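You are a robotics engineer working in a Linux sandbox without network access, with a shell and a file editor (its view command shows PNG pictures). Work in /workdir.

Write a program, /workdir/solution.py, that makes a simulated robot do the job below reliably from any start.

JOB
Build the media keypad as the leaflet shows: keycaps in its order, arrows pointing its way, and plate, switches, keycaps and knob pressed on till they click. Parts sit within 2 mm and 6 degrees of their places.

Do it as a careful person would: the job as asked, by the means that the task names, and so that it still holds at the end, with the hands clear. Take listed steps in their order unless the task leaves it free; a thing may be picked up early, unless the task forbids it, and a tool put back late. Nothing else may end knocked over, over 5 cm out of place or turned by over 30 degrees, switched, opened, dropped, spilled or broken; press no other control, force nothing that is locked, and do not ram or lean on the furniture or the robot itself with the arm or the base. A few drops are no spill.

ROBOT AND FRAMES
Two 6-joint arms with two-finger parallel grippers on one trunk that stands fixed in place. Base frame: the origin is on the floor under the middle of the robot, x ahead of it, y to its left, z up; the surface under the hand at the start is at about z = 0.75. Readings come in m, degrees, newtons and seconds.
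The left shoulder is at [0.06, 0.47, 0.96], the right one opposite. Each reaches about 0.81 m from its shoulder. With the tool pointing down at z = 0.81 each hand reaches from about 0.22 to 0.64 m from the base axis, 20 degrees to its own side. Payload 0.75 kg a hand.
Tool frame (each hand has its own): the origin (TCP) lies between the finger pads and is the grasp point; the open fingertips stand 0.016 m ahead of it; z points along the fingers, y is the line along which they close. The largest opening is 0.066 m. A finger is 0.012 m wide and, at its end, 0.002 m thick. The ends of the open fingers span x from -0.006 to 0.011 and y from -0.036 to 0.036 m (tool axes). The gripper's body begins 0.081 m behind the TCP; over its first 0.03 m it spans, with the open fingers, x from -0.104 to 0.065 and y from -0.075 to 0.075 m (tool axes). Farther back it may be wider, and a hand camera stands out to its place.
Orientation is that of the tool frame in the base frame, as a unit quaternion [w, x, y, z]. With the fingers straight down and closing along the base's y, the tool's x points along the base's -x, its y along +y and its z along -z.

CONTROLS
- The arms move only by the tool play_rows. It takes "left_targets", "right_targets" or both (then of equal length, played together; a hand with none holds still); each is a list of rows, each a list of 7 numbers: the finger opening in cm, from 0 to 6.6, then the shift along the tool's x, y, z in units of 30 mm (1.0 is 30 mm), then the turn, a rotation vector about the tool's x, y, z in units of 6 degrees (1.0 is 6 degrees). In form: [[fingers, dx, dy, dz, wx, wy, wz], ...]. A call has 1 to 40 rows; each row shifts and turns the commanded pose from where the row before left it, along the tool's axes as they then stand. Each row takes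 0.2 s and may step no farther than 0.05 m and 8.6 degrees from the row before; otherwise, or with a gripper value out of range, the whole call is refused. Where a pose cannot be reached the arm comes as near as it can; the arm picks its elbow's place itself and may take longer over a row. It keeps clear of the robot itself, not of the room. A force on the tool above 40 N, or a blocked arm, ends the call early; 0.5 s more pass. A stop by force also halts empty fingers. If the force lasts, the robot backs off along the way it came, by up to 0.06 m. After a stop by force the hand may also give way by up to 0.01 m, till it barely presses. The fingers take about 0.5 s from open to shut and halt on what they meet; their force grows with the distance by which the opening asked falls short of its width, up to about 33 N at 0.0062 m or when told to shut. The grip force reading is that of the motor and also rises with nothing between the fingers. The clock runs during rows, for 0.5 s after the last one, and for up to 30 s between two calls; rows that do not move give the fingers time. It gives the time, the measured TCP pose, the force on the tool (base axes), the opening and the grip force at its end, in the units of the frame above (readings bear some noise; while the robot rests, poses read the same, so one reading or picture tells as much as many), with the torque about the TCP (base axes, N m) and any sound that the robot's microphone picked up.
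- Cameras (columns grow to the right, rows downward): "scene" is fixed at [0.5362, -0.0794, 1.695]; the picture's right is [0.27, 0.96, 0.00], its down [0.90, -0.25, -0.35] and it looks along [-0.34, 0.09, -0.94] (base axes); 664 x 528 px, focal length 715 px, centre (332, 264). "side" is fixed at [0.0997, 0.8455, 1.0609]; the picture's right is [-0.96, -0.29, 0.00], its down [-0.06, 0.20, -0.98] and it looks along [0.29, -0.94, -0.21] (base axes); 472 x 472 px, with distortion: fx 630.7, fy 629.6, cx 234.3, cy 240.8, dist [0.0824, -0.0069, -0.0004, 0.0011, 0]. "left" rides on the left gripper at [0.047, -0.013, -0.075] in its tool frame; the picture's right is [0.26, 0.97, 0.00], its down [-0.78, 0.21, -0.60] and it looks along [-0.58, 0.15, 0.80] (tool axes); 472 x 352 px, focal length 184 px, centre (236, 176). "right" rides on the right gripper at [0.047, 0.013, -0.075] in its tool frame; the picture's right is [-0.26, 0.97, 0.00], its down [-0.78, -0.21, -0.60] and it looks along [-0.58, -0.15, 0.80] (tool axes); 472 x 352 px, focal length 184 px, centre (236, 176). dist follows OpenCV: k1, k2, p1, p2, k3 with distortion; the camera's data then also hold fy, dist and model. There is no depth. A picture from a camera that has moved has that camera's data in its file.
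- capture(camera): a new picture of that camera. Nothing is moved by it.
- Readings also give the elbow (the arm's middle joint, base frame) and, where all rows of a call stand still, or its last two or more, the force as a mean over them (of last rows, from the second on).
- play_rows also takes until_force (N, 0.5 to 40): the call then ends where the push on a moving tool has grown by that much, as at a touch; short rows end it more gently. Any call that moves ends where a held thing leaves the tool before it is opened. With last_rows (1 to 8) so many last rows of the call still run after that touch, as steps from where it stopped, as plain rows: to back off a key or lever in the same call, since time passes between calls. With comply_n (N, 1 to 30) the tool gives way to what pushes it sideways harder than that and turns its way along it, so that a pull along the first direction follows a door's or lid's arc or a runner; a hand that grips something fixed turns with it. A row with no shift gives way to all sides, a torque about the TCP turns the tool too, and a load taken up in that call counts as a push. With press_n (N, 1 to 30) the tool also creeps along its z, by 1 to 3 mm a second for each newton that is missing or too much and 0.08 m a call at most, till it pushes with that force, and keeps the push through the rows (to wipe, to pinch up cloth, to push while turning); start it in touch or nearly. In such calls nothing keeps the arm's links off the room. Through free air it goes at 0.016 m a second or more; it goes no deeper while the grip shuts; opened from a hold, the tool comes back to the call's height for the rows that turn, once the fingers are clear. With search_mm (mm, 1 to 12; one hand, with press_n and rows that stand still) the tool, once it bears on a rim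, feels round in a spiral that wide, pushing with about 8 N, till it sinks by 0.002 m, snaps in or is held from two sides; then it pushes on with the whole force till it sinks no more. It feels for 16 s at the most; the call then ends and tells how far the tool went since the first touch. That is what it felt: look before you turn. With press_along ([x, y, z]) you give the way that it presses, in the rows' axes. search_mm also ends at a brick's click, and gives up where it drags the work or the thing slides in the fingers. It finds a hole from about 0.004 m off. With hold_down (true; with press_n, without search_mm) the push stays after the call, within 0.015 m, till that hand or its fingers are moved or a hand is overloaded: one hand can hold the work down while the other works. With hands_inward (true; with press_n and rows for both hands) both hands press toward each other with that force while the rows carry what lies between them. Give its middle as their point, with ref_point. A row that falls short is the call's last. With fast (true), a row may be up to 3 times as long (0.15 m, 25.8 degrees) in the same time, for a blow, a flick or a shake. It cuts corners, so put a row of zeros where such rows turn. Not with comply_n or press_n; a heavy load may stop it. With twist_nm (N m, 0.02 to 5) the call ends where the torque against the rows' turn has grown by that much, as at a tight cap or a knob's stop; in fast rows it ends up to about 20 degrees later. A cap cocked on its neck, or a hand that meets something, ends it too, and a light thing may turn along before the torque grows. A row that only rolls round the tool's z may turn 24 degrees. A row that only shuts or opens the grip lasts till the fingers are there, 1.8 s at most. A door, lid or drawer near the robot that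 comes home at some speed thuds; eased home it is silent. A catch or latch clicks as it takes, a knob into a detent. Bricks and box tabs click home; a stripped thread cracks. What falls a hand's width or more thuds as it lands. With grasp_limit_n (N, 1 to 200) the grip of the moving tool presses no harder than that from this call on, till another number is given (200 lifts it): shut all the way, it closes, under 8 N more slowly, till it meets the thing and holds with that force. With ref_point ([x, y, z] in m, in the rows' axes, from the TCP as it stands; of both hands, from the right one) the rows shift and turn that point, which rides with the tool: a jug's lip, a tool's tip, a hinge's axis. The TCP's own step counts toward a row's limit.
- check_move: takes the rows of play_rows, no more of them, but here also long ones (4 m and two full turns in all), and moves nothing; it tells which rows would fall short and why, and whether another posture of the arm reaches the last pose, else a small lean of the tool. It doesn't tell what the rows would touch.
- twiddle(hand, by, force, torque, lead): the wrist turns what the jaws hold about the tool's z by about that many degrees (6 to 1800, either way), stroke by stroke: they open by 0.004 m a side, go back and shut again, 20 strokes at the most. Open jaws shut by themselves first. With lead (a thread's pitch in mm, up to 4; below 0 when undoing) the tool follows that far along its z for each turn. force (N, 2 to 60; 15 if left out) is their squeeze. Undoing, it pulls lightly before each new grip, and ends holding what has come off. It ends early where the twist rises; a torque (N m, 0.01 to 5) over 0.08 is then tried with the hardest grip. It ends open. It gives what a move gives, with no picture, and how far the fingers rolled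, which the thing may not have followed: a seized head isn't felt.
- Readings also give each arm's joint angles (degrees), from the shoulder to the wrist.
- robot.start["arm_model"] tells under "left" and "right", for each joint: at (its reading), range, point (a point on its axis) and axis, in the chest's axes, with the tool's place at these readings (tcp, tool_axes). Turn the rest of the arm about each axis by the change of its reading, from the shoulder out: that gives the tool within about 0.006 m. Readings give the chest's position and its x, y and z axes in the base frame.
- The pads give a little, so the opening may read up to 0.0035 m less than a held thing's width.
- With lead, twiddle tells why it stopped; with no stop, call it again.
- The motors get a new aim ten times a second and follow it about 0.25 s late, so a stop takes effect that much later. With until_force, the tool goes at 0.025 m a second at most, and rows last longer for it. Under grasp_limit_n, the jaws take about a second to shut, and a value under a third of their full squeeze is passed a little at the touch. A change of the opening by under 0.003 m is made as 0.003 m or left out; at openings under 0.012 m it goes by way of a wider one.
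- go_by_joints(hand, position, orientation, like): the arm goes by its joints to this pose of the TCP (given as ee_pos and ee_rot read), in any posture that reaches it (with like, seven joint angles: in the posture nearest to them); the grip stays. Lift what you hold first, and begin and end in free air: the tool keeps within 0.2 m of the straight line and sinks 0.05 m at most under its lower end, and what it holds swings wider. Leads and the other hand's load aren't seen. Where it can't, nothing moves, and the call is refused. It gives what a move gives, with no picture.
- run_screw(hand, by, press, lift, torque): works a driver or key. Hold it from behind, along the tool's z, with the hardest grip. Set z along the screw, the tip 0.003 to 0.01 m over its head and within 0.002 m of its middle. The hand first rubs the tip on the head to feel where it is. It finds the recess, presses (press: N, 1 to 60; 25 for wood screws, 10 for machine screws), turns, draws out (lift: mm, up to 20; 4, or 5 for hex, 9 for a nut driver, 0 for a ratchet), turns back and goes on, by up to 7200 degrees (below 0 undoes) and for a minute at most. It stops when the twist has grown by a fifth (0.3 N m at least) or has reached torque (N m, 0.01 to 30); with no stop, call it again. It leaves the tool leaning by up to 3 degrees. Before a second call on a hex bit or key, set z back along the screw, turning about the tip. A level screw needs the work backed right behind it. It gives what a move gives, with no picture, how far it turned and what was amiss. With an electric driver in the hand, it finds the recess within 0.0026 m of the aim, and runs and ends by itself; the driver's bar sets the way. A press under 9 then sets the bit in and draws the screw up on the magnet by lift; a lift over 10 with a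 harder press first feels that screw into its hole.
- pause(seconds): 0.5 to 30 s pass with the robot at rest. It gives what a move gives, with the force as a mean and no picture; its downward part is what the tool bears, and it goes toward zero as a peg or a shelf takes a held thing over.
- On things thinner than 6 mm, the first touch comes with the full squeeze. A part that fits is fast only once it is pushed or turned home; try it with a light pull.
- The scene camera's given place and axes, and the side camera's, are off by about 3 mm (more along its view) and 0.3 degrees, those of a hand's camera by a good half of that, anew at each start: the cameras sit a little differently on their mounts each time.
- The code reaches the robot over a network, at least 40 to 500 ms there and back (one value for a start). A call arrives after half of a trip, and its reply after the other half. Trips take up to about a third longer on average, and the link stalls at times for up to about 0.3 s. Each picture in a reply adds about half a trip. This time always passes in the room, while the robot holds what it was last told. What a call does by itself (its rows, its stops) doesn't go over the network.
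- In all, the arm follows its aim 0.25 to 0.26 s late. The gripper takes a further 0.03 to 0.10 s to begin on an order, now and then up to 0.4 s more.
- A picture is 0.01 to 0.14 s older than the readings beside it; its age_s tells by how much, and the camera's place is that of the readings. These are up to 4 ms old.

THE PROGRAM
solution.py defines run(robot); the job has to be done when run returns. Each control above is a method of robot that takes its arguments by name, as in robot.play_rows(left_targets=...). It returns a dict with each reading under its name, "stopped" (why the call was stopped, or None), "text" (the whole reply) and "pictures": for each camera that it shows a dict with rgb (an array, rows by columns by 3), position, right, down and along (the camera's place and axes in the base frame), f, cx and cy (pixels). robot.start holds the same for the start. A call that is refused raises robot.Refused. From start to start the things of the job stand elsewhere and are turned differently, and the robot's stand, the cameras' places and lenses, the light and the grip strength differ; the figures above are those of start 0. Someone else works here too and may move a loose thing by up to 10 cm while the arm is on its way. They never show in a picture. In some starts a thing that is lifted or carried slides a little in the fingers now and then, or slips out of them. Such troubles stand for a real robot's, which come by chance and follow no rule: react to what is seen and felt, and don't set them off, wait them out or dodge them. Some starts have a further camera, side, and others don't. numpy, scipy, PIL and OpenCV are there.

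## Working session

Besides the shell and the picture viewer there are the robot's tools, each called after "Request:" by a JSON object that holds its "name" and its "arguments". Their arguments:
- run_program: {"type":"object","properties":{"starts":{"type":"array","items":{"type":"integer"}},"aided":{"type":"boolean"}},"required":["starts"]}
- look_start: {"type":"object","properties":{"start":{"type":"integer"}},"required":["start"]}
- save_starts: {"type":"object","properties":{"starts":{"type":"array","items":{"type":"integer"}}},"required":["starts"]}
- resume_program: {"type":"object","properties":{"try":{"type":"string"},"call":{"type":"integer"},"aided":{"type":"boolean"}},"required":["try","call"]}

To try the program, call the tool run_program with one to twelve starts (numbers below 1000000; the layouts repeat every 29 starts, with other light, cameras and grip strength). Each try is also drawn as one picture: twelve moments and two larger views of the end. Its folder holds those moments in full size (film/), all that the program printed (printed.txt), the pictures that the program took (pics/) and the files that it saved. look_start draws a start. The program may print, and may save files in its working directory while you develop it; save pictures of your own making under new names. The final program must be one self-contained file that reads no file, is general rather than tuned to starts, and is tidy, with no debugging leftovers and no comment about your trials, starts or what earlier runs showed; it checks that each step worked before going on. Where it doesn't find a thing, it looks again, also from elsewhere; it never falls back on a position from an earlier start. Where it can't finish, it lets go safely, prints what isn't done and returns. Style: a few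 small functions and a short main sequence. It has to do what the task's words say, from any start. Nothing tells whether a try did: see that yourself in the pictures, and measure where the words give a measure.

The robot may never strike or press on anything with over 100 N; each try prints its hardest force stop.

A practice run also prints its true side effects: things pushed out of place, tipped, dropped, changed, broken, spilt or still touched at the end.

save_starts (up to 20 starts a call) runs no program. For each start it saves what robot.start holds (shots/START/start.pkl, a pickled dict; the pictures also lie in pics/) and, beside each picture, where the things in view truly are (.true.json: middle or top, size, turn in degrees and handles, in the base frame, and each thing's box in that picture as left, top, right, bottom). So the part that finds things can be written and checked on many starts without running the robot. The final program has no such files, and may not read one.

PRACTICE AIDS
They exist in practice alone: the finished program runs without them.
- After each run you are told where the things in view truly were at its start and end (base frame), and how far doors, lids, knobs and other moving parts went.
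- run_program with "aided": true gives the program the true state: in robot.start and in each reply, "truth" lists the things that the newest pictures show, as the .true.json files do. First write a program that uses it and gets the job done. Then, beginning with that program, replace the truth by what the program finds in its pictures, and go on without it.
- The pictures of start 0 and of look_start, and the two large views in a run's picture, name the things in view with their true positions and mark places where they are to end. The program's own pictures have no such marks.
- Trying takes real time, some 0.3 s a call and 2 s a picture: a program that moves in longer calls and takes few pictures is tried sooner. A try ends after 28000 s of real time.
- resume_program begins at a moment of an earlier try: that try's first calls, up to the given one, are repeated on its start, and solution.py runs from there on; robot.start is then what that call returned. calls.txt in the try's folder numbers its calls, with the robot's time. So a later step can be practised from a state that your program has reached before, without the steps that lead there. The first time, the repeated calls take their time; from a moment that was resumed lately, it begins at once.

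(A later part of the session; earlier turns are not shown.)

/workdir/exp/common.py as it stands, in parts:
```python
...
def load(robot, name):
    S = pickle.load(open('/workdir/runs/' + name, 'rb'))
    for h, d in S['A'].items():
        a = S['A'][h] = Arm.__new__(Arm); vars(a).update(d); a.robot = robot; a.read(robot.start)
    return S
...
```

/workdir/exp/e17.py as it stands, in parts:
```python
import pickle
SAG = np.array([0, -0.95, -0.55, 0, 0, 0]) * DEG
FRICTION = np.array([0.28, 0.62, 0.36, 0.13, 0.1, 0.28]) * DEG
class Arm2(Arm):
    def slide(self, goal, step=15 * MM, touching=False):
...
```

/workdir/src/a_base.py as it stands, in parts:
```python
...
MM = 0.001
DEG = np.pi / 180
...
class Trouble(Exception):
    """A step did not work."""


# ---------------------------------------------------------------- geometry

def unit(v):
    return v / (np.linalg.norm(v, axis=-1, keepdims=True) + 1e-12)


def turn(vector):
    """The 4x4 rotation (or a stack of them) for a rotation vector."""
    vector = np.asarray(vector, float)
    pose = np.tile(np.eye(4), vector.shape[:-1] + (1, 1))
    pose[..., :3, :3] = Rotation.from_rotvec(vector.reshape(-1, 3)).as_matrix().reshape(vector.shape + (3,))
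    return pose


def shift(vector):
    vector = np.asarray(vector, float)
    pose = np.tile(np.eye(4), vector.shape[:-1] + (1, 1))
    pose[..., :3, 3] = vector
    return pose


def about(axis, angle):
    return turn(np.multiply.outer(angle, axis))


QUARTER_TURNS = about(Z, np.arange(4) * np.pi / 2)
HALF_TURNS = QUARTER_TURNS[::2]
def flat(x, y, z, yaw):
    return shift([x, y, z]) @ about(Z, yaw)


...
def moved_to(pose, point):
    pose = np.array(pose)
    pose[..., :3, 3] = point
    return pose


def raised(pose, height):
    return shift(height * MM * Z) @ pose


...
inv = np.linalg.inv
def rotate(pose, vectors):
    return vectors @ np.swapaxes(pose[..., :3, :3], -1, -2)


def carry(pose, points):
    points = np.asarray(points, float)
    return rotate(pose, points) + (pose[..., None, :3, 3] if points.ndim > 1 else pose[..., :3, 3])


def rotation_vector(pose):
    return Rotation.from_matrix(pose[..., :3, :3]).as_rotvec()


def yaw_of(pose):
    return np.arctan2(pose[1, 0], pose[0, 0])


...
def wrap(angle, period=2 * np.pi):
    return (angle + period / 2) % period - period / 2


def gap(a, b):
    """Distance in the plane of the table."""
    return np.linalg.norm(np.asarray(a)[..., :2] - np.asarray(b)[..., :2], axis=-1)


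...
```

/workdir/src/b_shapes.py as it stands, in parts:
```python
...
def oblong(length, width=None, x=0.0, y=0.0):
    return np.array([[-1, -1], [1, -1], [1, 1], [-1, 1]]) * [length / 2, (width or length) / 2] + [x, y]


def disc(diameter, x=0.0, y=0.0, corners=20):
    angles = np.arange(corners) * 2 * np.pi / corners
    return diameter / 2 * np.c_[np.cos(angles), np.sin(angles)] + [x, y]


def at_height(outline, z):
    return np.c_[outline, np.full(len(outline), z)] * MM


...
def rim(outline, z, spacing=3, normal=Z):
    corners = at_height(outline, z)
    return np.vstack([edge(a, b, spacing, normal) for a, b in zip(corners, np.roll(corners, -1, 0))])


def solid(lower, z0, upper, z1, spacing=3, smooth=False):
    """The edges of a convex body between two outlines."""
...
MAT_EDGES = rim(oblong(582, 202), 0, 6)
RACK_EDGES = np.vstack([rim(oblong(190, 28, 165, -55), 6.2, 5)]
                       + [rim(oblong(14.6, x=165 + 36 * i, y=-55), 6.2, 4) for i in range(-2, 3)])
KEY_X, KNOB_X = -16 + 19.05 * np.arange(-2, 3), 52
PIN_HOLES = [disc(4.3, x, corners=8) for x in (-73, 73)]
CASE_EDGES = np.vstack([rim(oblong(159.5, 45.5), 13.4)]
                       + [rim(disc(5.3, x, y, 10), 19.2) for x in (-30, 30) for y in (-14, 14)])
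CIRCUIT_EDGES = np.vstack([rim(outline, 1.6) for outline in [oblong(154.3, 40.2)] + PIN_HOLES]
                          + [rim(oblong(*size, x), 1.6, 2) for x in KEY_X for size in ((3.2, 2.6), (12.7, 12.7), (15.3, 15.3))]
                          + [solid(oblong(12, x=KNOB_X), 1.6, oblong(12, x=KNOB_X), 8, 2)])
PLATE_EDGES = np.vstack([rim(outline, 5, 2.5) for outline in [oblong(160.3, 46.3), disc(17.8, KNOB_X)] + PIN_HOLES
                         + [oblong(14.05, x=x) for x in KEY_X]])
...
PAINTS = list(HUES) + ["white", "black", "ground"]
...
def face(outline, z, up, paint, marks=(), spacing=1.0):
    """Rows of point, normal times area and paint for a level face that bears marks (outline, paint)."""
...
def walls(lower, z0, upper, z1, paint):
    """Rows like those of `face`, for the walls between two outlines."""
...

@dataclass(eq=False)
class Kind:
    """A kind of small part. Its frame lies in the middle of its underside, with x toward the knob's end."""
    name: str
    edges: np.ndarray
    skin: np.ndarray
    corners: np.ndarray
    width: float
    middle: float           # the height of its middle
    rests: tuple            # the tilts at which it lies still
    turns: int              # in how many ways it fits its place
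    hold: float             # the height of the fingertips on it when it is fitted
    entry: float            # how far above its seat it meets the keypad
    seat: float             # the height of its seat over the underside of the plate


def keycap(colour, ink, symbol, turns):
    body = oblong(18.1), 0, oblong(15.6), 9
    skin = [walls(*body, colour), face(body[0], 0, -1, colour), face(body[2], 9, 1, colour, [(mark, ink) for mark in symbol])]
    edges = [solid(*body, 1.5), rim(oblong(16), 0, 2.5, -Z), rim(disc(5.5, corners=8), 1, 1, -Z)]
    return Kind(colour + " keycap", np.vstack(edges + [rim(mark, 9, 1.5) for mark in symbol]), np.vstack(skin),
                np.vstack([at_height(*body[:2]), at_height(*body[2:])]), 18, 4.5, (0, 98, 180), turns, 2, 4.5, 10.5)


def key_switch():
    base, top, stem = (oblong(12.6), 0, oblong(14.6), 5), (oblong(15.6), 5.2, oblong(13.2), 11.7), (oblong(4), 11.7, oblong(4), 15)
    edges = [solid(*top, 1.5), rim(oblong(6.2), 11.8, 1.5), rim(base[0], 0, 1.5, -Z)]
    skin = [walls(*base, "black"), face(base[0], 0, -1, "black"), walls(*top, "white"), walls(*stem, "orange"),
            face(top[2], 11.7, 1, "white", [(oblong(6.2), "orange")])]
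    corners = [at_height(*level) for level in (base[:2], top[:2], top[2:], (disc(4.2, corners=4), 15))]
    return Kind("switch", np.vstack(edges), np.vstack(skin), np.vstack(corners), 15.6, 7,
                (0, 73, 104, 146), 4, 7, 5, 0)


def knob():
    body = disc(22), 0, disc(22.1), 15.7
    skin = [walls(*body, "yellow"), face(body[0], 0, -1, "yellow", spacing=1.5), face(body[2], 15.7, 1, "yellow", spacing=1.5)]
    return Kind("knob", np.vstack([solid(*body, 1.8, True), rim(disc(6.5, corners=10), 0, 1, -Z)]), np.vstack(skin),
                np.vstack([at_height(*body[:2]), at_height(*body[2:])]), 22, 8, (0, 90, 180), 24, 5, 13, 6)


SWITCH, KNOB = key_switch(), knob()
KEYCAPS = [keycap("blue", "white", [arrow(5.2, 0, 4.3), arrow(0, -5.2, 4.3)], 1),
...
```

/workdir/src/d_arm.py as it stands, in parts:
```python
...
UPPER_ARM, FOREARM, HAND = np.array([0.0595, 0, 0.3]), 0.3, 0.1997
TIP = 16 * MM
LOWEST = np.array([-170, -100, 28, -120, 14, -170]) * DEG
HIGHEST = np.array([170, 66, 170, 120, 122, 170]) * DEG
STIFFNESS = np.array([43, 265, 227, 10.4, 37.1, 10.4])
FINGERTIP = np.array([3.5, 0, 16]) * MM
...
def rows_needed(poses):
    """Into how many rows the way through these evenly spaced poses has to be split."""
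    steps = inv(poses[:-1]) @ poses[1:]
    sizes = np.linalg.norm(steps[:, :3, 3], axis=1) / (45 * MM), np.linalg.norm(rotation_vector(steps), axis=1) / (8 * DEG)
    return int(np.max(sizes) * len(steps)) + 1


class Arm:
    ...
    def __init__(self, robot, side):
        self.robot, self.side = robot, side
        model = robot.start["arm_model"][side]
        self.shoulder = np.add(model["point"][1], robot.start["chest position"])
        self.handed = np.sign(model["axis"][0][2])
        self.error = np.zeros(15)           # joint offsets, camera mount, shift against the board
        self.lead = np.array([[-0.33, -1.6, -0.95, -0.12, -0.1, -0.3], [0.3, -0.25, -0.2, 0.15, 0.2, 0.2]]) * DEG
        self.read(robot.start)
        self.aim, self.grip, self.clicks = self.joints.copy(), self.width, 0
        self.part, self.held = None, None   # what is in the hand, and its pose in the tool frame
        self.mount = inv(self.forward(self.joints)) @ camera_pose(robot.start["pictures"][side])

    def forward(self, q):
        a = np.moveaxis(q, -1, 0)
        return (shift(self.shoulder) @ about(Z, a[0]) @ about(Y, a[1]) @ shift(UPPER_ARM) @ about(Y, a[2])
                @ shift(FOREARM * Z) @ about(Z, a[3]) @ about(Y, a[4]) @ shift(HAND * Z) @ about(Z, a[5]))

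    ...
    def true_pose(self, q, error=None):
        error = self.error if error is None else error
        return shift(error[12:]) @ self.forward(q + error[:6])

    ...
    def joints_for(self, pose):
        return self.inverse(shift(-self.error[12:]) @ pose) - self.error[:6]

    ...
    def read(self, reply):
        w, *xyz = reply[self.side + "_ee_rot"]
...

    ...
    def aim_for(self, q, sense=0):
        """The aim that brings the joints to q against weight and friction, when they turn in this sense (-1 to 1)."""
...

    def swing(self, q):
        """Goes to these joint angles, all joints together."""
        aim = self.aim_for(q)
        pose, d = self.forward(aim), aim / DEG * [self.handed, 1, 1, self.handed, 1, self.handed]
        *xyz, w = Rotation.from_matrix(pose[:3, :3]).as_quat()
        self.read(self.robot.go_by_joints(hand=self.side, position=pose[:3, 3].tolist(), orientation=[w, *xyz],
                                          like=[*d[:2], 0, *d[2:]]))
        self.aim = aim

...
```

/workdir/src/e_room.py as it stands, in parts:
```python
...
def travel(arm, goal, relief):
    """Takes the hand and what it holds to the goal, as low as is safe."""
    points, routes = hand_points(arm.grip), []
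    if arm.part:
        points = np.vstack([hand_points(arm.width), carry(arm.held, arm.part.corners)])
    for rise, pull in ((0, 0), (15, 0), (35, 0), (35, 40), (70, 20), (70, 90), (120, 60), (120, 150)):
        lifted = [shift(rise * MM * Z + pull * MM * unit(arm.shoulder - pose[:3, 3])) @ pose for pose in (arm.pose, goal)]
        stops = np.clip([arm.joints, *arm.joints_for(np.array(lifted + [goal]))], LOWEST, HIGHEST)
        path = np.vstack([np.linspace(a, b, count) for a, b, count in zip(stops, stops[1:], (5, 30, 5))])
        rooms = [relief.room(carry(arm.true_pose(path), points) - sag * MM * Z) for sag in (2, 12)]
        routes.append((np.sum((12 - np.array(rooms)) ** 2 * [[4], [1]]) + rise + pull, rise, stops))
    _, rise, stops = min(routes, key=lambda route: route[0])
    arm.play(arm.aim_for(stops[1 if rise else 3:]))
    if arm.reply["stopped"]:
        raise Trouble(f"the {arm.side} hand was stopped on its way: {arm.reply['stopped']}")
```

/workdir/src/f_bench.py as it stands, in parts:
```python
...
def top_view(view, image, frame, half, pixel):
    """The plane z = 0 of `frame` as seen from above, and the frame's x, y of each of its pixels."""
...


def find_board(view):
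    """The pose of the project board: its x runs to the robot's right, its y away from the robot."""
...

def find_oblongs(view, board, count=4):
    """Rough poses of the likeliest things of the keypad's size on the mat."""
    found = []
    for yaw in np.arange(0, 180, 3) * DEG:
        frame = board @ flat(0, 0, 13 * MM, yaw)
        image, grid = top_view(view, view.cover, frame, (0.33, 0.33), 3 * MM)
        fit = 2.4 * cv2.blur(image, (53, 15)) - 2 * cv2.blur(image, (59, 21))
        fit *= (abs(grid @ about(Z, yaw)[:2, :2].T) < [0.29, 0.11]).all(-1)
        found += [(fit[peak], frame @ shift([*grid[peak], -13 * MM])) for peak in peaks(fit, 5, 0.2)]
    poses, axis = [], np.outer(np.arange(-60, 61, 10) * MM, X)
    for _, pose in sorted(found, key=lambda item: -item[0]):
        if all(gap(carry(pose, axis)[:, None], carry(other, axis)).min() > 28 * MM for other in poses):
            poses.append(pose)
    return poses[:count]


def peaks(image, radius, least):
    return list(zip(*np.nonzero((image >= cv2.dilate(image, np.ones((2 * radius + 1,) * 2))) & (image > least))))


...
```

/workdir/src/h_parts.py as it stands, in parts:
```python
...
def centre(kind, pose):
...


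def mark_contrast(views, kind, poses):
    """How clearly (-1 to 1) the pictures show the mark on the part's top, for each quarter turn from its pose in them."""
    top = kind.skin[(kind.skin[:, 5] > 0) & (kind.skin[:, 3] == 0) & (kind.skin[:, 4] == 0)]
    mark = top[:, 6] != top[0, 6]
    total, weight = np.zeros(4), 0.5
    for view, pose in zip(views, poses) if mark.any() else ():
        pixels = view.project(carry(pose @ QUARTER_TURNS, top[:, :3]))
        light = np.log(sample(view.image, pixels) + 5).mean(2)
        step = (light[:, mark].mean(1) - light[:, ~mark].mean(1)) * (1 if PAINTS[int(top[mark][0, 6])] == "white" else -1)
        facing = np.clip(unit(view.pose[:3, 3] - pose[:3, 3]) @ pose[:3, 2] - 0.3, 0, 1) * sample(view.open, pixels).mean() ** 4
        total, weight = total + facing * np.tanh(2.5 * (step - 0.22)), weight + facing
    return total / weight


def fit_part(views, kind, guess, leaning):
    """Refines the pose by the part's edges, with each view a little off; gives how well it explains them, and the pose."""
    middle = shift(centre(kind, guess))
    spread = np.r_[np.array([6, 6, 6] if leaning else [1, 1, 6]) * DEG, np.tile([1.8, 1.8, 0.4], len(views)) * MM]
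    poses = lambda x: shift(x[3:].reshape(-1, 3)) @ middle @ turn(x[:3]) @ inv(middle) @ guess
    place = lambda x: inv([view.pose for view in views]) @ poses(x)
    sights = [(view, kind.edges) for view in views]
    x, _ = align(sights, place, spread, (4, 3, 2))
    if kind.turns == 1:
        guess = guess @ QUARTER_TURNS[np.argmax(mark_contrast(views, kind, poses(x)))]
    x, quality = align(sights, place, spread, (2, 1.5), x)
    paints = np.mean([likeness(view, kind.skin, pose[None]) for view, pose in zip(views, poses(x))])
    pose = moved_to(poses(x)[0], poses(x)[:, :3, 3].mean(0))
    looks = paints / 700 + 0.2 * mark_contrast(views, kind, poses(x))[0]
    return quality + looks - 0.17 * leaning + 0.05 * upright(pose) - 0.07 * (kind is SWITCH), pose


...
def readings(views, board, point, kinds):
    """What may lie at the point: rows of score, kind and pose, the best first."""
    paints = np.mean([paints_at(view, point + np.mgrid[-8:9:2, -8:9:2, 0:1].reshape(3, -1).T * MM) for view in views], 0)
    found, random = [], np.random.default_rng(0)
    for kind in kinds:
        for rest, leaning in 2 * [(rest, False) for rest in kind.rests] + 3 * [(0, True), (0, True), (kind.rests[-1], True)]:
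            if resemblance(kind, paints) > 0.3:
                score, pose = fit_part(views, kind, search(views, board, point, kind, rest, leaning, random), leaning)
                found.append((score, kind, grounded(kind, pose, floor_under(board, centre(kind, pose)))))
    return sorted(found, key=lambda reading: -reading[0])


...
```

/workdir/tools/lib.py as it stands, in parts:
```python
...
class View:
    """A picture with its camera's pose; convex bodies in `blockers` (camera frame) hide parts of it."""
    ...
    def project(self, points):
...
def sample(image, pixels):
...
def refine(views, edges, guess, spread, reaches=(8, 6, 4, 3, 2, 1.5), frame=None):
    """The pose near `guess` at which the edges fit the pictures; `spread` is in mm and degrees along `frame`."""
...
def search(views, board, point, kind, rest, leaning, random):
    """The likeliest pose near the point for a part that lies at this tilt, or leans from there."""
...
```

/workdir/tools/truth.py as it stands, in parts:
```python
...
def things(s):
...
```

View /workdir/tmp/a.png

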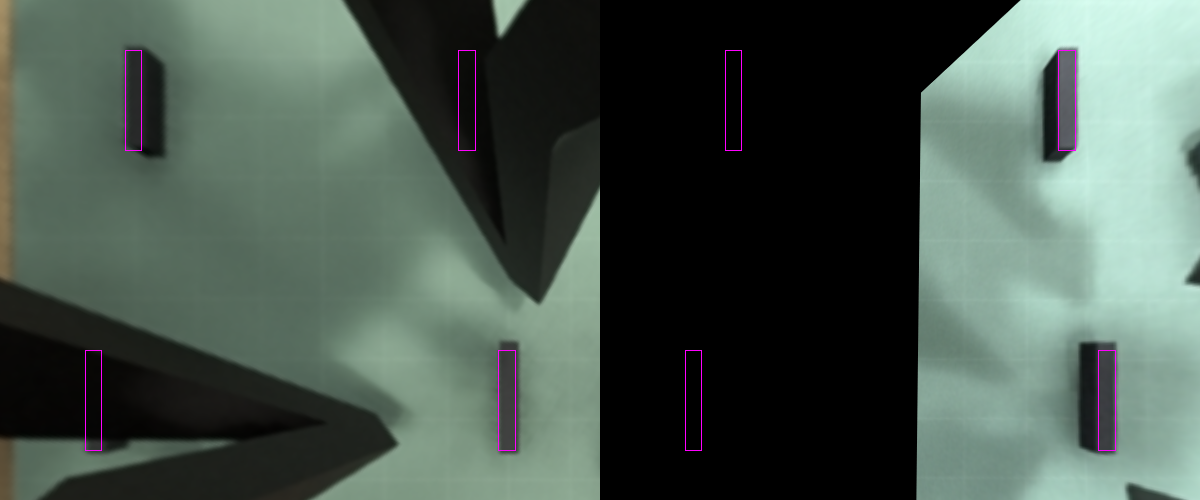

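```bash
cd /workdir; cp -r src bak/src_1000; python3 - <<'EOF'
import re
def sub(path, old, new, count=1):
    s=open(path).read(); assert old in s, (path, old[:60]); open(path,'w').write(s.replace(old,new,count))
p='src/b_shapes.py'
sub(p,'''RACK_EDGES = np.vstack([rim(oblong(190, 28, 165, -55), 6.2, 5)]
                       + [rim(oblong(14.6, x=165 + 36 * i, y=-55), 6.2, 4) for i in range(-2, 3)])
''','''RACK = oblong(190, 28, 165, -55)
STANDS = [oblong(5.4, 34, x, y) for x, y in ((-257, -45), (-133, -45), (-245, 45), (-145, 45))]
RACK_EDGES = np.vstack([rim(RACK, 6.2, 5)] + [rim(oblong(14.6, x=165 + 36 * i, y=-55), 6.2, 4) for i in range(-2, 3)])
''')
sub(p,'''CASE_EDGES = np.vstack([rim(oblong(159.5, 45.5), 13.4)]
                       + [rim(disc(5.3, x, y, 10), 19.2) for x in (-30, 30) for y in (-14, 14)])
''','''CASE_RIM = rim(oblong(159.5, 45.5), 13.4)
CASE_EDGES = np.vstack([CASE_RIM] + [rim(disc(5.3, x, y, 10), 19.2) for x in (-30, 30) for y in (-14, 14)])
''')
s=open(p).read(); a=s.index('@dataclass(eq=False)\nclass Kind'); b=s.index('SWITCH, KNOB = ')
s=s[:a]+'''@dataclass(eq=False)
class Kind:
    """A kind of small part. Its frame lies in the middle of its underside, with x toward the knob's end."""
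    name: str
    edges: np.ndarray
    skin: np.ndarray
    marked: np.ndarray      # the face that bears its mark
    aliases: np.ndarray     # the turns of it that only the mark tells apart
    corners: np.ndarray
    width: float
    middle: float           # the height of its middle
    rests: tuple            # the tilts at which it lies still
    turns: int              # in how many ways it fits its place
    hold: float             # the height of the fingertips on it when it is fitted
    entry: float            # how far above its seat it meets the keypad
    seat: float             # the height of its seat over the underside of the case
    top: float              # the height of the face on which it may be pressed
    forces: tuple           # the pushes (N) with which to try it


PROPPED = 100               # the tilt of a keycap that stands on its side, which it does only against a wall


def keycap(colour, ink, symbol, turns):
    body = oblong(18.1), 0, oblong(15.6), 9
    top = face(body[2], 9, 1, colour, [(mark, ink) for mark in symbol])
    edges = [solid(*body, 1.5), rim(oblong(16), 0, 2.5, -Z), rim(disc(5.5, corners=8), 1, 1, -Z)]
    return Kind(colour + " keycap", np.vstack(edges + [rim(mark, 9, 1.5) for mark in symbol]),
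                np.vstack([walls(*body, colour), face(body[0], 0, -1, colour), top]), top, QUARTER_TURNS[:4 // turns],
                np.vstack([at_height(*body[:2]), at_height(*body[2:])]), width=18, middle=4.5, rests=(0, PROPPED, 180),
                turns=turns, hold=2, entry=4.5, seat=31.1, top=9, forces=(14, 20, 26, 32, 38))


def key_switch():
    base, lid, stem = (oblong(12.6), 0, oblong(14.6), 5), (oblong(15.6), 5.2, oblong(13.2), 11.7), (oblong(4), 11.7, oblong(4), 15)
    top = face(lid[2], 11.7, 1, "white", [(oblong(6.2), "orange")])
    edges = [solid(*lid, 1.5), rim(oblong(6.2), 11.8, 1.5), rim(base[0], 0, 1.5, -Z)]
    skin = [walls(*base, "black"), face(base[0], 0, -1, "black"), walls(*lid, "white"), walls(*stem, "orange"), top]
    corners = [at_height(*level) for level in (base[:2], lid[:2], lid[2:], (disc(4.2, corners=4), 15))]
    return Kind("switch", np.vstack(edges), np.vstack(skin), top, QUARTER_TURNS[:1], np.vstack(corners), width=15.6, middle=7,
                rests=(0, 73, 104, 146), turns=4, hold=7.8, entry=5, seat=20.6, top=12, forces=(12, 17, 22))


def knob():
    body = disc(22), 0, disc(22.1), 15.7
    underside = face(body[0], 0, -1, "yellow", [(disc(6.5), "black")], 1.5)
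    skin = [walls(*body, "yellow"), face(body[2], 15.7, 1, "yellow", spacing=1.5), underside]
    return Kind("knob", np.vstack([solid(*body, 1.8, True), rim(disc(6.5, corners=10), 0, 1, -Z)]), np.vstack(skin), underside,
                np.array([np.eye(4), shift(15.7 * MM * Z) @ about(Y, np.pi)]),
                np.vstack([at_height(*body[:2]), at_height(*body[2:])]), width=22, middle=8, rests=(0, 90, 180),
                turns=24, hold=4, entry=12, seat=26.6, top=15.7, forces=(14, 20, 26, 32, 38))


'''+s[b:]
open(p,'w').write(s)

p='src/h_parts.py'
s=open(p).read(); a=s.index('def mark_contrast'); b=s.index('def fit_part')
s=s[:a]+'''def mark_contrast(views, kind, poses):
    """How clearly (-1 to 1) the pictures show the part's mark, for each alias of its pose in them."""
    points, normal, paints = kind.marked[:, :3], unit(kind.marked[0, 3:6]), kind.marked[:, 6]
    mark = paints != paints[0]
    total, weight = 0, 0.5
    for view, pose in zip(views, poses):
        pixels = view.project(carry(pose @ kind.aliases, points))
        light = np.log(sample(view.image, pixels) + 5).mean(2)
        step = (light[:, mark].mean(1) - light[:, ~mark].mean(1)) * (1 if paints[mark][0] == PAINTS.index("white") else -1)
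        facing = rotate(pose @ kind.aliases, normal) @ unit(view.pose[:3, 3] - centre(kind, pose))
        facing = np.clip(facing - 0.3, 0, 1) * sample(view.open, pixels).mean(1) ** 4
        total, weight = total + facing * np.tanh(2.5 * (step - 0.22)), weight + facing
    return total / weight


'''+s[b:]
open(p,'w').write(s)
sub(p,'''    if kind.turns == 1:
        guess = guess @ QUARTER_TURNS[np.argmax(mark_contrast(views, kind, poses(x)))]
''','''    guess = guess @ kind.aliases[np.argmax(mark_contrast(views, kind, poses(x)))]
''')
sub(p,'''3 * [(0, True), (0, True), (kind.rests[-1], True)]:''','''3 * [(0, True), (0, True), (kind.rests[-1], True)] + [(kind.rests[1], True)]:''')

p='src/d_arm.py'
sub(p,'''        self.lead = np.array([[-0.33, -1.6, -0.95, -0.12, -0.1, -0.3], [0.3, -0.25, -0.2, 0.15, 0.2, 0.2]]) * DEG
''','''        self.lead = np.array([SAG - FRICTION, SAG + FRICTION])      # of the aim, for joints that turn down and up
''')
sub(p,'''STIFFNESS = ''','''SAG = np.array([0, -0.95, -0.55, 0, 0, 0]) * DEG
FRICTION = np.array([0.28, 0.62, 0.36, 0.13, 0.1, 0.28]) * DEG
STIFFNESS = ''')
sub(p,'TIP = 16 * MM\n','')
s=open(p).read(); a=s.index('    def swing(self'); 
s=s[:a]+'''    def order(self, control, aim, **arguments):
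        """Calls one of the robot's controls that leaves the joints with this aim."""
        try:
            reply = control(**arguments)
        except self.robot.Refused as refusal:
            raise Trouble(f"the {self.side} arm refused a move: {refusal}")
        self.read(reply)
        self.clicks += any(sound in reply["text"] for sound in ("snap", "click"))
        self.aim = self.joints if reply["stopped"] else aim
        if reply["stopped"]:
            raise Stopped(f"the {self.side} arm was stopped: {reply['stopped']}")

    def swing(self, q):
        """Goes to these joint angles, all joints together."""
        aim = self.aim_for(q)
        pose, d = self.forward(aim), aim / DEG * [self.handed, 1, 1, self.handed, 1, self.handed]
        *xyz, w = Rotation.from_matrix(pose[:3, :3]).as_quat()
        self.order(self.robot.go_by_joints, aim, hand=self.side, position=pose[:3, 3].tolist(), orientation=[w, *xyz],
                   like=[*d[:2], 0, *d[2:]])

    def play(self, aims):
        """Plays rows through these joint aims, with more rows between those that lie far apart."""
        path = [self.aim]
        for aim in aims:
            path += list(np.linspace(path[-1], aim, rows_needed(self.forward(np.linspace(path[-1], aim, 9))) + 1)[1:])
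        for first in range(0, len(path) - 1, 40):
            poses = self.forward(np.array(path[first:first + 41]))
            steps = inv(poses[:-1]) @ poses[1:]
            rows = np.c_[np.full(len(steps), self.grip * 100), steps[:, :3, 3] / 0.03, rotation_vector(steps) / (6 * DEG)]
            self.order(self.robot.play_rows, path[first + len(steps)], **{self.side + "_targets": rows.tolist()})

    def slide(self, goal, step=15 * MM):
        """Goes straight to the goal."""
        start = self.pose
        swivel, way = rotation_vector(goal @ inv(start)), goal[:3, 3] - start[:3, 3]
        count = int(np.clip(np.ceil(max(np.linalg.norm(way) / step, np.linalg.norm(swivel) / (6 * DEG))), 1, 39))
        share = np.linspace(0, 1, count + 1)[:, None]
        path = self.joints_for(moved_to(turn(share * swivel) @ start, start[:3, 3] + share * way))
        self.play(self.aim_for(path[1:], np.clip(np.diff(path, axis=0) * count / (0.1 * DEG), -1, 1)))

    def settle(self, goal, onward, within=0.7 * MM):
        """Comes to rest at the goal with each joint turning as it will on its way onward, and learns from each miss."""
        q = self.joints_for(goal)
        way = self.joints_for(moved_to(goal, goal[:3, 3] + 4.5 * MM * onward)) - q
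        sense = np.sign(way + np.array([1, 0, 0, 1, 0, 1]) * 0.1 * DEG)
        back = q - 0.7 * way - sense * 0.25 * DEG
        for gain in (0.8, 0.6, 0.6, 0.6, 0.6):
            self.play([self.aim_for(back, -1.3 * sense)] * 2 + list(self.aim_for(np.linspace(back, q, 4)[1:], sense)))
            self.lead += gain * np.clip(q - self.joints, -DEG, DEG) * np.where([sense < 0, sense > 0], 1, 0.3)
            if np.linalg.norm((goal - self.pose)[:3, 3] * [1, 1, 0.6]) < within:
                break

    def push(self, rest, force, rows=4):
        """Aims the soft joints past `rest` so that the fingertips press straight down with this force."""
        tips = carry(self.true_pose(rest + np.vstack([np.zeros(6), np.eye(6) * 1e-4])), FINGERTIP)
        aim = self.aim_for(rest) - force * (tips[1:, 2] - tips[0, 2]) / 1e-4 / STIFFNESS
        self.play(np.linspace(self.aim, aim, rows + 1)[1:])

    def set_grip(self, width):
        self.grip = width
        self.play([self.aim])

    def holds(self):
        return self.part is not None and self.part.width - 3.6 < self.width / MM < self.part.width + 1.5

    def check_hold(self):
        if not self.holds():
            raise Trouble(f"the {self.part.name} is not in the {self.side} hand as it should be")

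    def take(self, part, pose):
        """Shuts the fingers on the part that lies at this pose; they centre it between them."""
        self.set_grip(0)
        held = inv(self.pose) @ pose
        self.part, self.held = part, shift(-carry(held, part.corners.mean(0)) * Y) @ held
        self.check_hold()

    def release(self):
        part, self.part = self.part, None
        self.set_grip((part.width + 11) * MM)


'''
open(p,'w').write(s)
sub('src/a_base.py','''    """A step did not work."""
''','''    """A step did not work."""


class Stopped(Trouble):
    """The robot ended a move early."""
''')
sub('src/e_room.py','''    if arm.reply["stopped"]:
        raise Trouble(f"the {arm.side} hand was stopped on its way: {arm.reply['stopped']}")
''','''    arm.swing(stops[-1])    # rows add up small errors, and this clears them
''')

p='src/f_bench.py'
s=open(p).read(); a=s.index('def find_oblongs'); b=s.index('def peaks')
s=s[:a]+'''def spot_long_part(view, board, edges, height):
    """Where the picture shows something like these edges, with their frame this high over the mat: pairs of pose and quality."""
    level = np.median(edges[:, 2])
    frame, pixel, flat_edges = raised(board, height) @ shift(level * Z), 1.5 * MM, edges[abs(edges[:, 2] - level) < 6 * MM]
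    tops = [top_view(view, view.image[..., colour], frame, (0.39, 0.17), pixel) for colour in range(3)]
    slopes = np.array([np.gradient(np.log(top + 20)) for top, _ in tops])
    lines = ((slopes[:, 1] + 1j * slopes[:, 0]) ** 2).sum(0)
    lines = [cv2.GaussianBlur(half / (abs(lines) + 0.03), (0, 0), 0.7) for half in (lines.real, lines.imag)]
    yaws, scores = np.arange(0, 360, 2) * DEG, []
    for spin in about(Z, yaws):
        column, row = np.round(rotate(spin, flat_edges[:, :3])[:, :2] / pixel).astype(int).T + 58
        pattern = np.zeros((117, 117), complex)
        np.add.at(pattern, (row, column), -(rotate(spin, flat_edges[:, 3:6]) @ [1, 1j, 0]) ** 2)
        scores.append(sum(cv2.filter2D(image, -1, half, borderType=cv2.BORDER_CONSTANT)
                          for image, half in zip(lines, (pattern.real, pattern.imag))))
    best, yaws = np.max(scores, 0), yaws[np.argmax(scores, 0)]
    guesses = [frame @ flat(*tops[0][1][peak], -level, yaws[peak]) for peak in sorted(peaks(best, 2, 0), key=lambda peak: -best[peak])[:30]]
    return [refine([view], edges, guess @ half_turn, (2, 2, 0.1, 0.1, 0.1, 1.5), (3, 2, 1.5)) for guess in guesses for half_turn in HALF_TURNS]


'''+s[b:]
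open(p,'w').write(s)
EOF
cat > tools/t_big.py <<'EOF'
from dv import *
from truth import things
from multiprocessing import Pool
def one(n):
    st=pickle.load(open(f'/workdir/shots/{n}/start.pkl','rb')); v=View(st['pictures']['scene']); B,q=find_board(v); T=things(n); out='%d q%.2f'%(n,q); t0=time.process_time()
    for name,E,h in (('circuit',CIRCUIT_EDGES,8),('switch plate',PLATE_EDGES,8),('case',CASE_EDGES,0)):
        t=[x for x in T if name in x['name']][0]; F=sorted(spot_long_part(v,B,E,h),key=lambda f:-f[1])
        good=lambda p:gap(p[:3,3],t['centre'])<.008 and abs(wrap(yaw_of(p)-t['yaw']*DEG,np.pi))<.06
        right=lambda p:good(p) and abs(wrap(yaw_of(p)-t['yaw']*DEG))<.06
        others=[x['centre'] for x in T if x is not t and any(k in x['name'] for k in ('circuit','switch plate','case'))]
        far=lambda p:min(gap(p[:3,3],o) for o in others)>.03
        m=lambda f:max([q for p,q in F if f(p)],default=0)
        out+=' | %s right %.2f flip %.2f wrong %.2f far %.2f'%(name[:4],m(right),m(lambda p:good(p) and not right(p)),m(lambda p:not good(p)),m(lambda p:not good(p) and far(p)))
    return out+' %.1fs'%(time.process_time()-t0)
for l in Pool(4).imap(one,[int(a) for a in sys.argv[1:]] or range(40)): print(l)
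EOF
python3 tools/build.py; cd tools; nproc; python3 t_big.py
```

```text
2
0 q0.72 | circ right 0.68 flip 0.56 wrong 0.53 far 0.53 | swit right 0.68 flip 0.45 wrong 0.57 far 0.57 | case right 0.68 flip 0.68 wrong 0.47 far 0.47 6.0s
1 q0.47 | circ right 0.00 flip 0.00 wrong 0.34 far 0.32 | swit right 0.76 flip 0.55 wrong 0.57 far 0.57 | case right 0.62 flip 0.63 wrong 0.48 far 0.46 5.8s
2 q0.57 | circ right 0.00 flip 0.00 wrong 0.66 far 0.66 | swit right 0.28 flip 0.27 wrong 0.84 far 0.84 | case right 0.00 flip 0.00 wrong 0.54 far 0.52 6.1s
3 q0.54 | circ right 0.45 flip 0.36 wrong 0.41 far 0.41 | swit right 0.00 flip 0.00 wrong 0.29 far 0.29 | case right 0.51 flip 0.51 wrong 0.46 far 0.46 6.0s
4 q0.55 | circ right 0.70 flip 0.60 wrong 0.56 far 0.56 | swit right 0.70 flip 0.47 wrong 0.55 far 0.55 | case right 0.74 flip 0.74 wrong 0.47 far 0.47 6.1s
5 q0.57 | circ right 0.63 flip 0.51 wrong 0.47 far 0.47 | swit right 0.75 flip 0.53 wrong 0.59 far 0.59 | case right 0.00 flip 0.00 wrong 0.51 far 0.47 5.9s
6 q0.59 | circ right 0.00 flip 0.00 wrong 0.36 far 0.26 | swit right 0.77 flip 0.54 wrong 0.57 far 0.57 | case right 0.44 flip 0.41 wrong 0.55 far 0.38 6.0s
7 q0.71 | circ right 0.62 flip 0.48 wrong 0.53 far 0.53 | swit right 0.93 flip 0.66 wrong 0.71 far 0.71 | case right 0.69 flip 0.70 wrong 0.67 far 0.44 5.9s
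8 q0.73 | circ right 0.50 flip 0.45 wrong 0.41 far 0.41 | swit right 0.70 flip 0.53 wrong 0.50 far 0.50 | case right 0.79 flip 0.79 wrong 0.58 far 0.58 6.1s
9 q0.61 | circ right 0.00 flip 0.00 wrong 0.34 far 0.33 | swit right 0.62 flip 0.41 wrong 0.49 far 0.49 | case right 0.82 flip 0.82 wrong 0.57 far 0.57 6.5s
10 q0.65 | circ right 0.00 flip 0.00 wrong 0.58 far 0.58 | swit right 0.00 flip 0.00 wrong 0.90 far 0.90 | case right 0.00 flip 0.00 wrong 0.71 far 0.71 6.5s
11 q0.65 | circ right 0.56 flip 0.45 wrong 0.43 far 0.43 | swit right 0.89 flip 0.61 wrong 0.67 far 0.67 | case right 0.74 flip 0.74 wrong 0.59 far 0.53 6.1s
12 q0.71 | circ right 0.67 flip 0.56 wrong 0.53 far 0.53 | swit right 0.73 flip 0.49 wrong 0.55 far 0.55 | case right 0.79 flip 0.79 wrong 0.58 far 0.58 6.2s
13 q0.69 | circ right 0.60 flip 0.50 wrong 0.54 far 0.54 | swit right 0.39 flip 0.30 wrong 0.35 far 0.32 | case right 0.00 flip 0.00 wrong 0.44 far 0.44 6.3s
14 q0.73 | circ right 0.58 flip 0.47 wrong 0.32 far 0.32 | swit right 0.87 flip 0.62 wrong 0.65 far 0.65 | case right 0.74 flip 0.73 wrong 0.63 far 0.58 6.3s
15 q0.70 | circ right 0.47 flip 0.41 wrong 0.39 far 0.39 | swit right 0.65 flip 0.50 wrong 0.51 far 0.51 | case right 0.77 flip 0.76 wrong 0.61 far 0.61 6.1s
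16 q0.69 | circ right 0.00 flip 0.00 wrong 0.62 far 0.62 | swit right 0.00 flip 0.00 wrong 0.74 far 0.74 | case right 0.00 flip 0.00 wrong 0.82 far 0.82 6.1s
17 q0.61 | circ right 0.53 flip 0.44 wrong 0.32 far 0.31 | swit right 0.89 flip 0.67 wrong 0.65 far 0.65 | case right 0.72 flip 0.72 wrong 0.63 far 0.51 6.3s
18 q0.50 | circ right 0.49 flip 0.43 wrong 0.38 far 0.38 | swit right 0.71 flip 0.53 wrong 0.52 far 0.52 | case right 0.62 flip 0.61 wrong 0.46 far 0.42 6.4s
19 q0.71 | circ right 0.67 flip 0.54 wrong 0.50 far 0.50 | swit right 0.86 flip 0.63 wrong 0.65 far 0.65 | case right 0.65 flip 0.65 wrong 0.60 far 0.46 6.6s
20 q0.49 | circ right 0.36 flip 0.34 wrong 0.33 far 0.33 | swit right 0.46 flip 0.36 wrong 0.36 far 0.34 | case right 0.65 flip 0.65 wrong 0.39 far 0.39 6.8s
21 q0.71 | circ right 0.66 flip 0.52 wrong 0.52 far 0.52 | swit right 0.91 flip 0.66 wrong 0.71 far 0.71 | case right 0.68 flip 0.67 wrong 0.66 far 0.51 6.5s
22 q0.64 | circ right 0.62 flip 0.51 wrong 0.49 far 0.49 | swit right 0.87 flip 0.61 wrong 0.69 far 0.69 | case right 0.83 flip 0.83 wrong 0.60 far 0.54 6.8s
23 q0.66 | circ right 0.59 flip 0.49 wrong 0.48 far 0.48 | swit right 0.00 flip 0.00 wrong 0.33 far 0.31 | case right 0.00 flip 0.00 wrong 0.42 far 0.42 6.4s
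24 q0.59 | circ right 0.00 flip 0.00 wrong 0.27 far 0.27 | swit right 0.00 flip 0.00 wrong 0.29 far 0.29 | case right 0.00 flip 0.00 wrong 0.38 far 0.38 6.8s
25 q0.49 | circ right 0.00 flip 0.00 wrong 0.31 far 0.29 | swit right 0.74 flip 0.50 wrong 0.56 far 0.56 | case right 0.51 flip 0.51 wrong 0.53 far 0.41 6.3s
26 q0.72 | circ right 0.63 flip 0.51 wrong 0.53 far 0.53 | swit right 0.91 flip 0.65 wrong 0.68 far 0.68 | case right 0.72 flip 0.72 wrong 0.65 far 0.45 6.3s
27 q0.56 | circ right 0.00 flip 0.00 wrong 0.33 far 0.33 | swit right 0.90 flip 0.65 wrong 0.65 far 0.65 | case right 0.61 flip 0.62 wrong 0.66 far 0.47 6.5s
28 q0.50 | circ right 0.00 flip 0.00 wrong 0.44 far 0.44 | swit right 0.00 flip 0.00 wrong 0.87 far 0.87 | case right 0.53 flip 0.53 wrong 0.81 far 0.81 6.7s
29 q0.63 | circ right 0.63 flip 0.50 wrong 0.51 far 0.51 | swit right 0.64 flip 0.44 wrong 0.49 far 0.49 | case right 0.83 flip 0.84 wrong 0.55 far 0.55 6.6s
30 q0.50 | circ right 0.00 flip 0.00 wrong 0.57 far 0.57 | swit right 0.00 flip 0.00 wrong 0.74 far 0.74 | case right 0.00 flip 0.00 wrong 0.52 far 0.44 6.7s
31 q0.77 | circ right 0.72 flip 0.60 wrong 0.58 far 0.58 | swit right 0.86 flip 0.60 wrong 0.64 far 0.64 | case right 0.73 flip 0.73 wrong 0.62 far 0.47 7.0s
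32 q0.54 | circ right 0.00 flip 0.00 wrong 0.36 far 0.36 | swit right 0.69 flip 0.49 wrong 0.57 far 0.57 | case right 0.80 flip 0.80 wrong 0.52 far 0.52 6.8s
33 q0.55 | circ right 0.00 flip 0.00 wrong 0.31 far 0.31 | swit right 0.60 flip 0.45 wrong 0.47 far 0.47 | case right 0.41 flip 0.41 wrong 0.47 far 0.47 6.5s
34 q0.52 | circ right 0.00 flip 0.00 wrong 0.62 far 0.62 | swit right 0.00 flip 0.00 wrong 0.62 far 0.62 | case right 0.00 flip 0.00 wrong 0.46 far 0.46 6.6s
35 q0.64 | circ right 0.65 flip 0.55 wrong 0.46 far 0.46 | swit right 0.89 flip 0.66 wrong 0.65 far 0.65 | case right 0.64 flip 0.64 wrong 0.68 far 0.60 6.6s
36 q0.71 | circ right 0.64 flip 0.50 wrong 0.52 far 0.52 | swit right 0.90 flip 0.65 wrong 0.69 far 0.69 | case right 0.66 flip 0.66 wrong 0.64 far 0.41 6.7s
37 q0.57 | circ right 0.60 flip 0.49 wrong 0.47 far 0.47 | swit right 0.86 flip 0.61 wrong 0.65 far 0.65 | case right 0.63 flip 0.63 wrong 0.64 far 0.46 6.5s
38 q0.58 | circ right 0.00 flip 0.00 wrong 0.36 far 0.31 | swit right 0.76 flip 0.52 wrong 0.59 far 0.59 | case right 0.81 flip 0.81 wrong 0.53 far 0.50 6.5s
39 q0.36 | circ right 0.00 flip 0.00 wrong 0.34 far 0.34 | swit right 0.00 flip 0.00 wrong 0.30 far 0.30 | case right 0.49 flip 0.50 wrong 0.36 far 0.36 6.3s
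```

```bash
cd /workdir/tools; cat > scenes.py <<'EOF'
import glob,json,re,numpy as np
from PIL import Image
def scenes():
    out={}
    for f in sorted(glob.glob('/workdir/runs/*/pics/00[2-5]_scene.png')):
        n=int(re.search(r'start(\d+)',f)[1]); j=json.load(open(f[:-3]+'json')); out[n]=(f,j)
    return out
def load(f,j): return dict(j,rgb=np.array(Image.open(f).convert('RGB')))
if __name__=='__main__':
    S=scenes(); print(sorted(S)); print(list(S.values())[0])
EOF
python3 scenes.py; ls /workdir/runs | sed 's/_start/ /' | awk '{a[$1]=a[$1]" "$2} END{for(k in a) print k":"a[k]}' | sort | tr '\n' ';'
```

```text
[0, 1, 4, 7, 8, 11, 12, 16, 17, 19, 21, 29, 31, 33, 34, 36, 39, 41, 42, 49, 51, 53, 55]
('/workdir/runs/005_start0/pics/003_scene.png', {'position': [0.5362, -0.0794, 1.695], 'right': [0.2662, 0.9639, 0.0], 'down': [0.9034, -0.2495, -0.3487], 'along': [-0.3362, 0.0928, -0.9372], 'f': 715.3, 'cx': 332.0, 'cy': 264.0, 'age_s': 0.114})
003: 0;004: 0;005: 0 11 12;006: 11;007: 11;008: 11;009: 0;010: 21;011: 11 17 21 4;012: 11 17 21;013: 11;014: 11;015: 11;016: 11;017: 11;018: 11;019: 11;020: 11;021: 11;022: 11;023: 11;024: 11;025: 31 49;026: 29 33 34 36 39 41 42 51 53 55;027: 16 8;028: 16 8;029: 16 19 21 8;030: 8;031: 1 16 19 21 4 7;032: 7;033: 7;034: 8;035: 21;036: 7;037: 7;038: 21;
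```

```bash
cd /workdir/tools; python3 - <<'EOF'
s=open('t_big.py').read()
s=s.replace("st=pickle.load(open(f'/workdir/shots/{n}/start.pkl','rb')); v=View(st['pictures']['scene']); B,q=find_board(v); T=things(n)","v=View(load(*S[n])); B,q=find_board(v); T=things(n%29)+things(n%29+29)")
s=s.replace("def one(n)","from scenes import *\nS=scenes()\ndef one(n)").replace("range(40)","sorted(S)").replace("Pool(4)","Pool(2)").replace("x is not t and","x['name']!=t['name'] and")
open('t_big.py','w').write(s)
EOF
python3 t_big.py
```

```text
0 q0.74 | circ right 0.68 flip 0.57 wrong 0.53 far 0.53 | swit right 0.76 flip 0.51 wrong 0.58 far 0.58 | case right 0.79 flip 0.79 wrong 0.55 far 0.55 6.3s
1 q0.56 | circ right 0.59 flip 0.47 wrong 0.43 far 0.43 | swit right 0.76 flip 0.55 wrong 0.56 far 0.56 | case right 0.61 flip 0.61 wrong 0.48 far 0.48 6.3s
4 q0.58 | circ right 0.69 flip 0.60 wrong 0.56 far 0.56 | swit right 0.73 flip 0.49 wrong 0.56 far 0.56 | case right 0.74 flip 0.74 wrong 0.50 far 0.48 5.7s
7 q0.75 | circ right 0.63 flip 0.47 wrong 0.53 far 0.53 | swit right 0.93 flip 0.66 wrong 0.71 far 0.71 | case right 0.70 flip 0.71 wrong 0.67 far 0.44 5.8s
8 q0.73 | circ right 0.52 flip 0.47 wrong 0.42 far 0.42 | swit right 0.68 flip 0.51 wrong 0.51 far 0.51 | case right 0.79 flip 0.79 wrong 0.57 far 0.57 6.2s
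11 q0.69 | circ right 0.57 flip 0.46 wrong 0.43 far 0.43 | swit right 0.88 flip 0.61 wrong 0.67 far 0.67 | case right 0.79 flip 0.80 wrong 0.58 far 0.58 5.7s
12 q0.73 | circ right 0.68 flip 0.57 wrong 0.54 far 0.54 | swit right 0.75 flip 0.51 wrong 0.55 far 0.55 | case right 0.80 flip 0.80 wrong 0.57 far 0.57 6.2s
16 q0.69 | circ right 0.00 flip 0.00 wrong 0.61 far 0.61 | swit right 0.00 flip 0.00 wrong 0.74 far 0.74 | case right 0.00 flip 0.00 wrong 0.82 far 0.82 6.1s
17 q0.71 | circ right 0.70 flip 0.57 wrong 0.55 far 0.55 | swit right 0.90 flip 0.67 wrong 0.65 far 0.65 | case right 0.73 flip 0.73 wrong 0.64 far 0.52 6.2s
19 q0.74 | circ right 0.66 flip 0.54 wrong 0.51 far 0.51 | swit right 0.86 flip 0.62 wrong 0.65 far 0.65 | case right 0.64 flip 0.64 wrong 0.59 far 0.43 6.2s
21 q0.70 | circ right 0.64 flip 0.50 wrong 0.52 far 0.52 | swit right 0.88 flip 0.64 wrong 0.69 far 0.69 | case right 0.74 flip 0.74 wrong 0.61 far 0.52 6.6s
29 q0.62 | circ right 0.63 flip 0.51 wrong 0.52 far 0.52 | swit right 0.67 flip 0.45 wrong 0.50 far 0.50 | case right 0.86 flip 0.86 wrong 0.55 far 0.55 6.2s
31 q0.78 | circ right 0.72 flip 0.59 wrong 0.59 far 0.59 | swit right 0.85 flip 0.59 wrong 0.64 far 0.64 | case right 0.76 flip 0.76 wrong 0.62 far 0.45 5.7s
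33 q0.64 | circ right 0.62 flip 0.51 wrong 0.50 far 0.50 | swit right 0.90 flip 0.65 wrong 0.66 far 0.66 | case right 0.81 flip 0.81 wrong 0.61 far 0.56 5.8s
34 q0.56 | circ right 0.00 flip 0.00 wrong 0.63 far 0.63 | swit right 0.00 flip 0.00 wrong 0.89 far 0.89 | case right 0.00 flip 0.00 wrong 0.65 far 0.65 5.8s
36 q0.71 | circ right 0.64 flip 0.50 wrong 0.52 far 0.52 | swit right 0.90 flip 0.64 wrong 0.69 far 0.69 | case right 0.66 flip 0.66 wrong 0.62 far 0.41 5.8s
39 q0.53 | circ right 0.55 flip 0.44 wrong 0.43 far 0.43 | swit right 0.83 flip 0.59 wrong 0.61 far 0.61 | case right 0.50 flip 0.50 wrong 0.64 far 0.45 5.9s
41 q0.55 | circ right 0.56 flip 0.44 wrong 0.43 far 0.43 | swit right 0.89 flip 0.64 wrong 0.67 far 0.67 | case right 0.81 flip 0.81 wrong 0.67 far 0.54 5.7s
42 q0.71 | circ right 0.54 flip 0.44 wrong 0.33 far 0.33 | swit right 0.83 flip 0.60 wrong 0.61 far 0.61 | case right 0.68 flip 0.68 wrong 0.60 far 0.43 5.8s
49 q0.77 | circ right 0.64 flip 0.47 wrong 0.33 far 0.32 | swit right 0.92 flip 0.68 wrong 0.66 far 0.66 | case right 0.72 flip 0.72 wrong 0.67 far 0.48 5.8s
51 q0.74 | circ right 0.61 flip 0.53 wrong 0.46 far 0.46 | swit right 0.83 flip 0.58 wrong 0.62 far 0.62 | case right 0.55 flip 0.56 wrong 0.60 far 0.46 6.1s
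53 q0.48 | circ right 0.68 flip 0.58 wrong 0.57 far 0.57 | swit right 0.72 flip 0.50 wrong 0.58 far 0.58 | case right 0.74 flip 0.74 wrong 0.51 far 0.47 5.7s
55 q0.81 | circ right 0.73 flip 0.60 wrong 0.57 far 0.57 | swit right 0.86 flip 0.60 wrong 0.64 far 0.64 | case right 0.71 flip 0.71 wrong 0.59 far 0.44 6.0s
```

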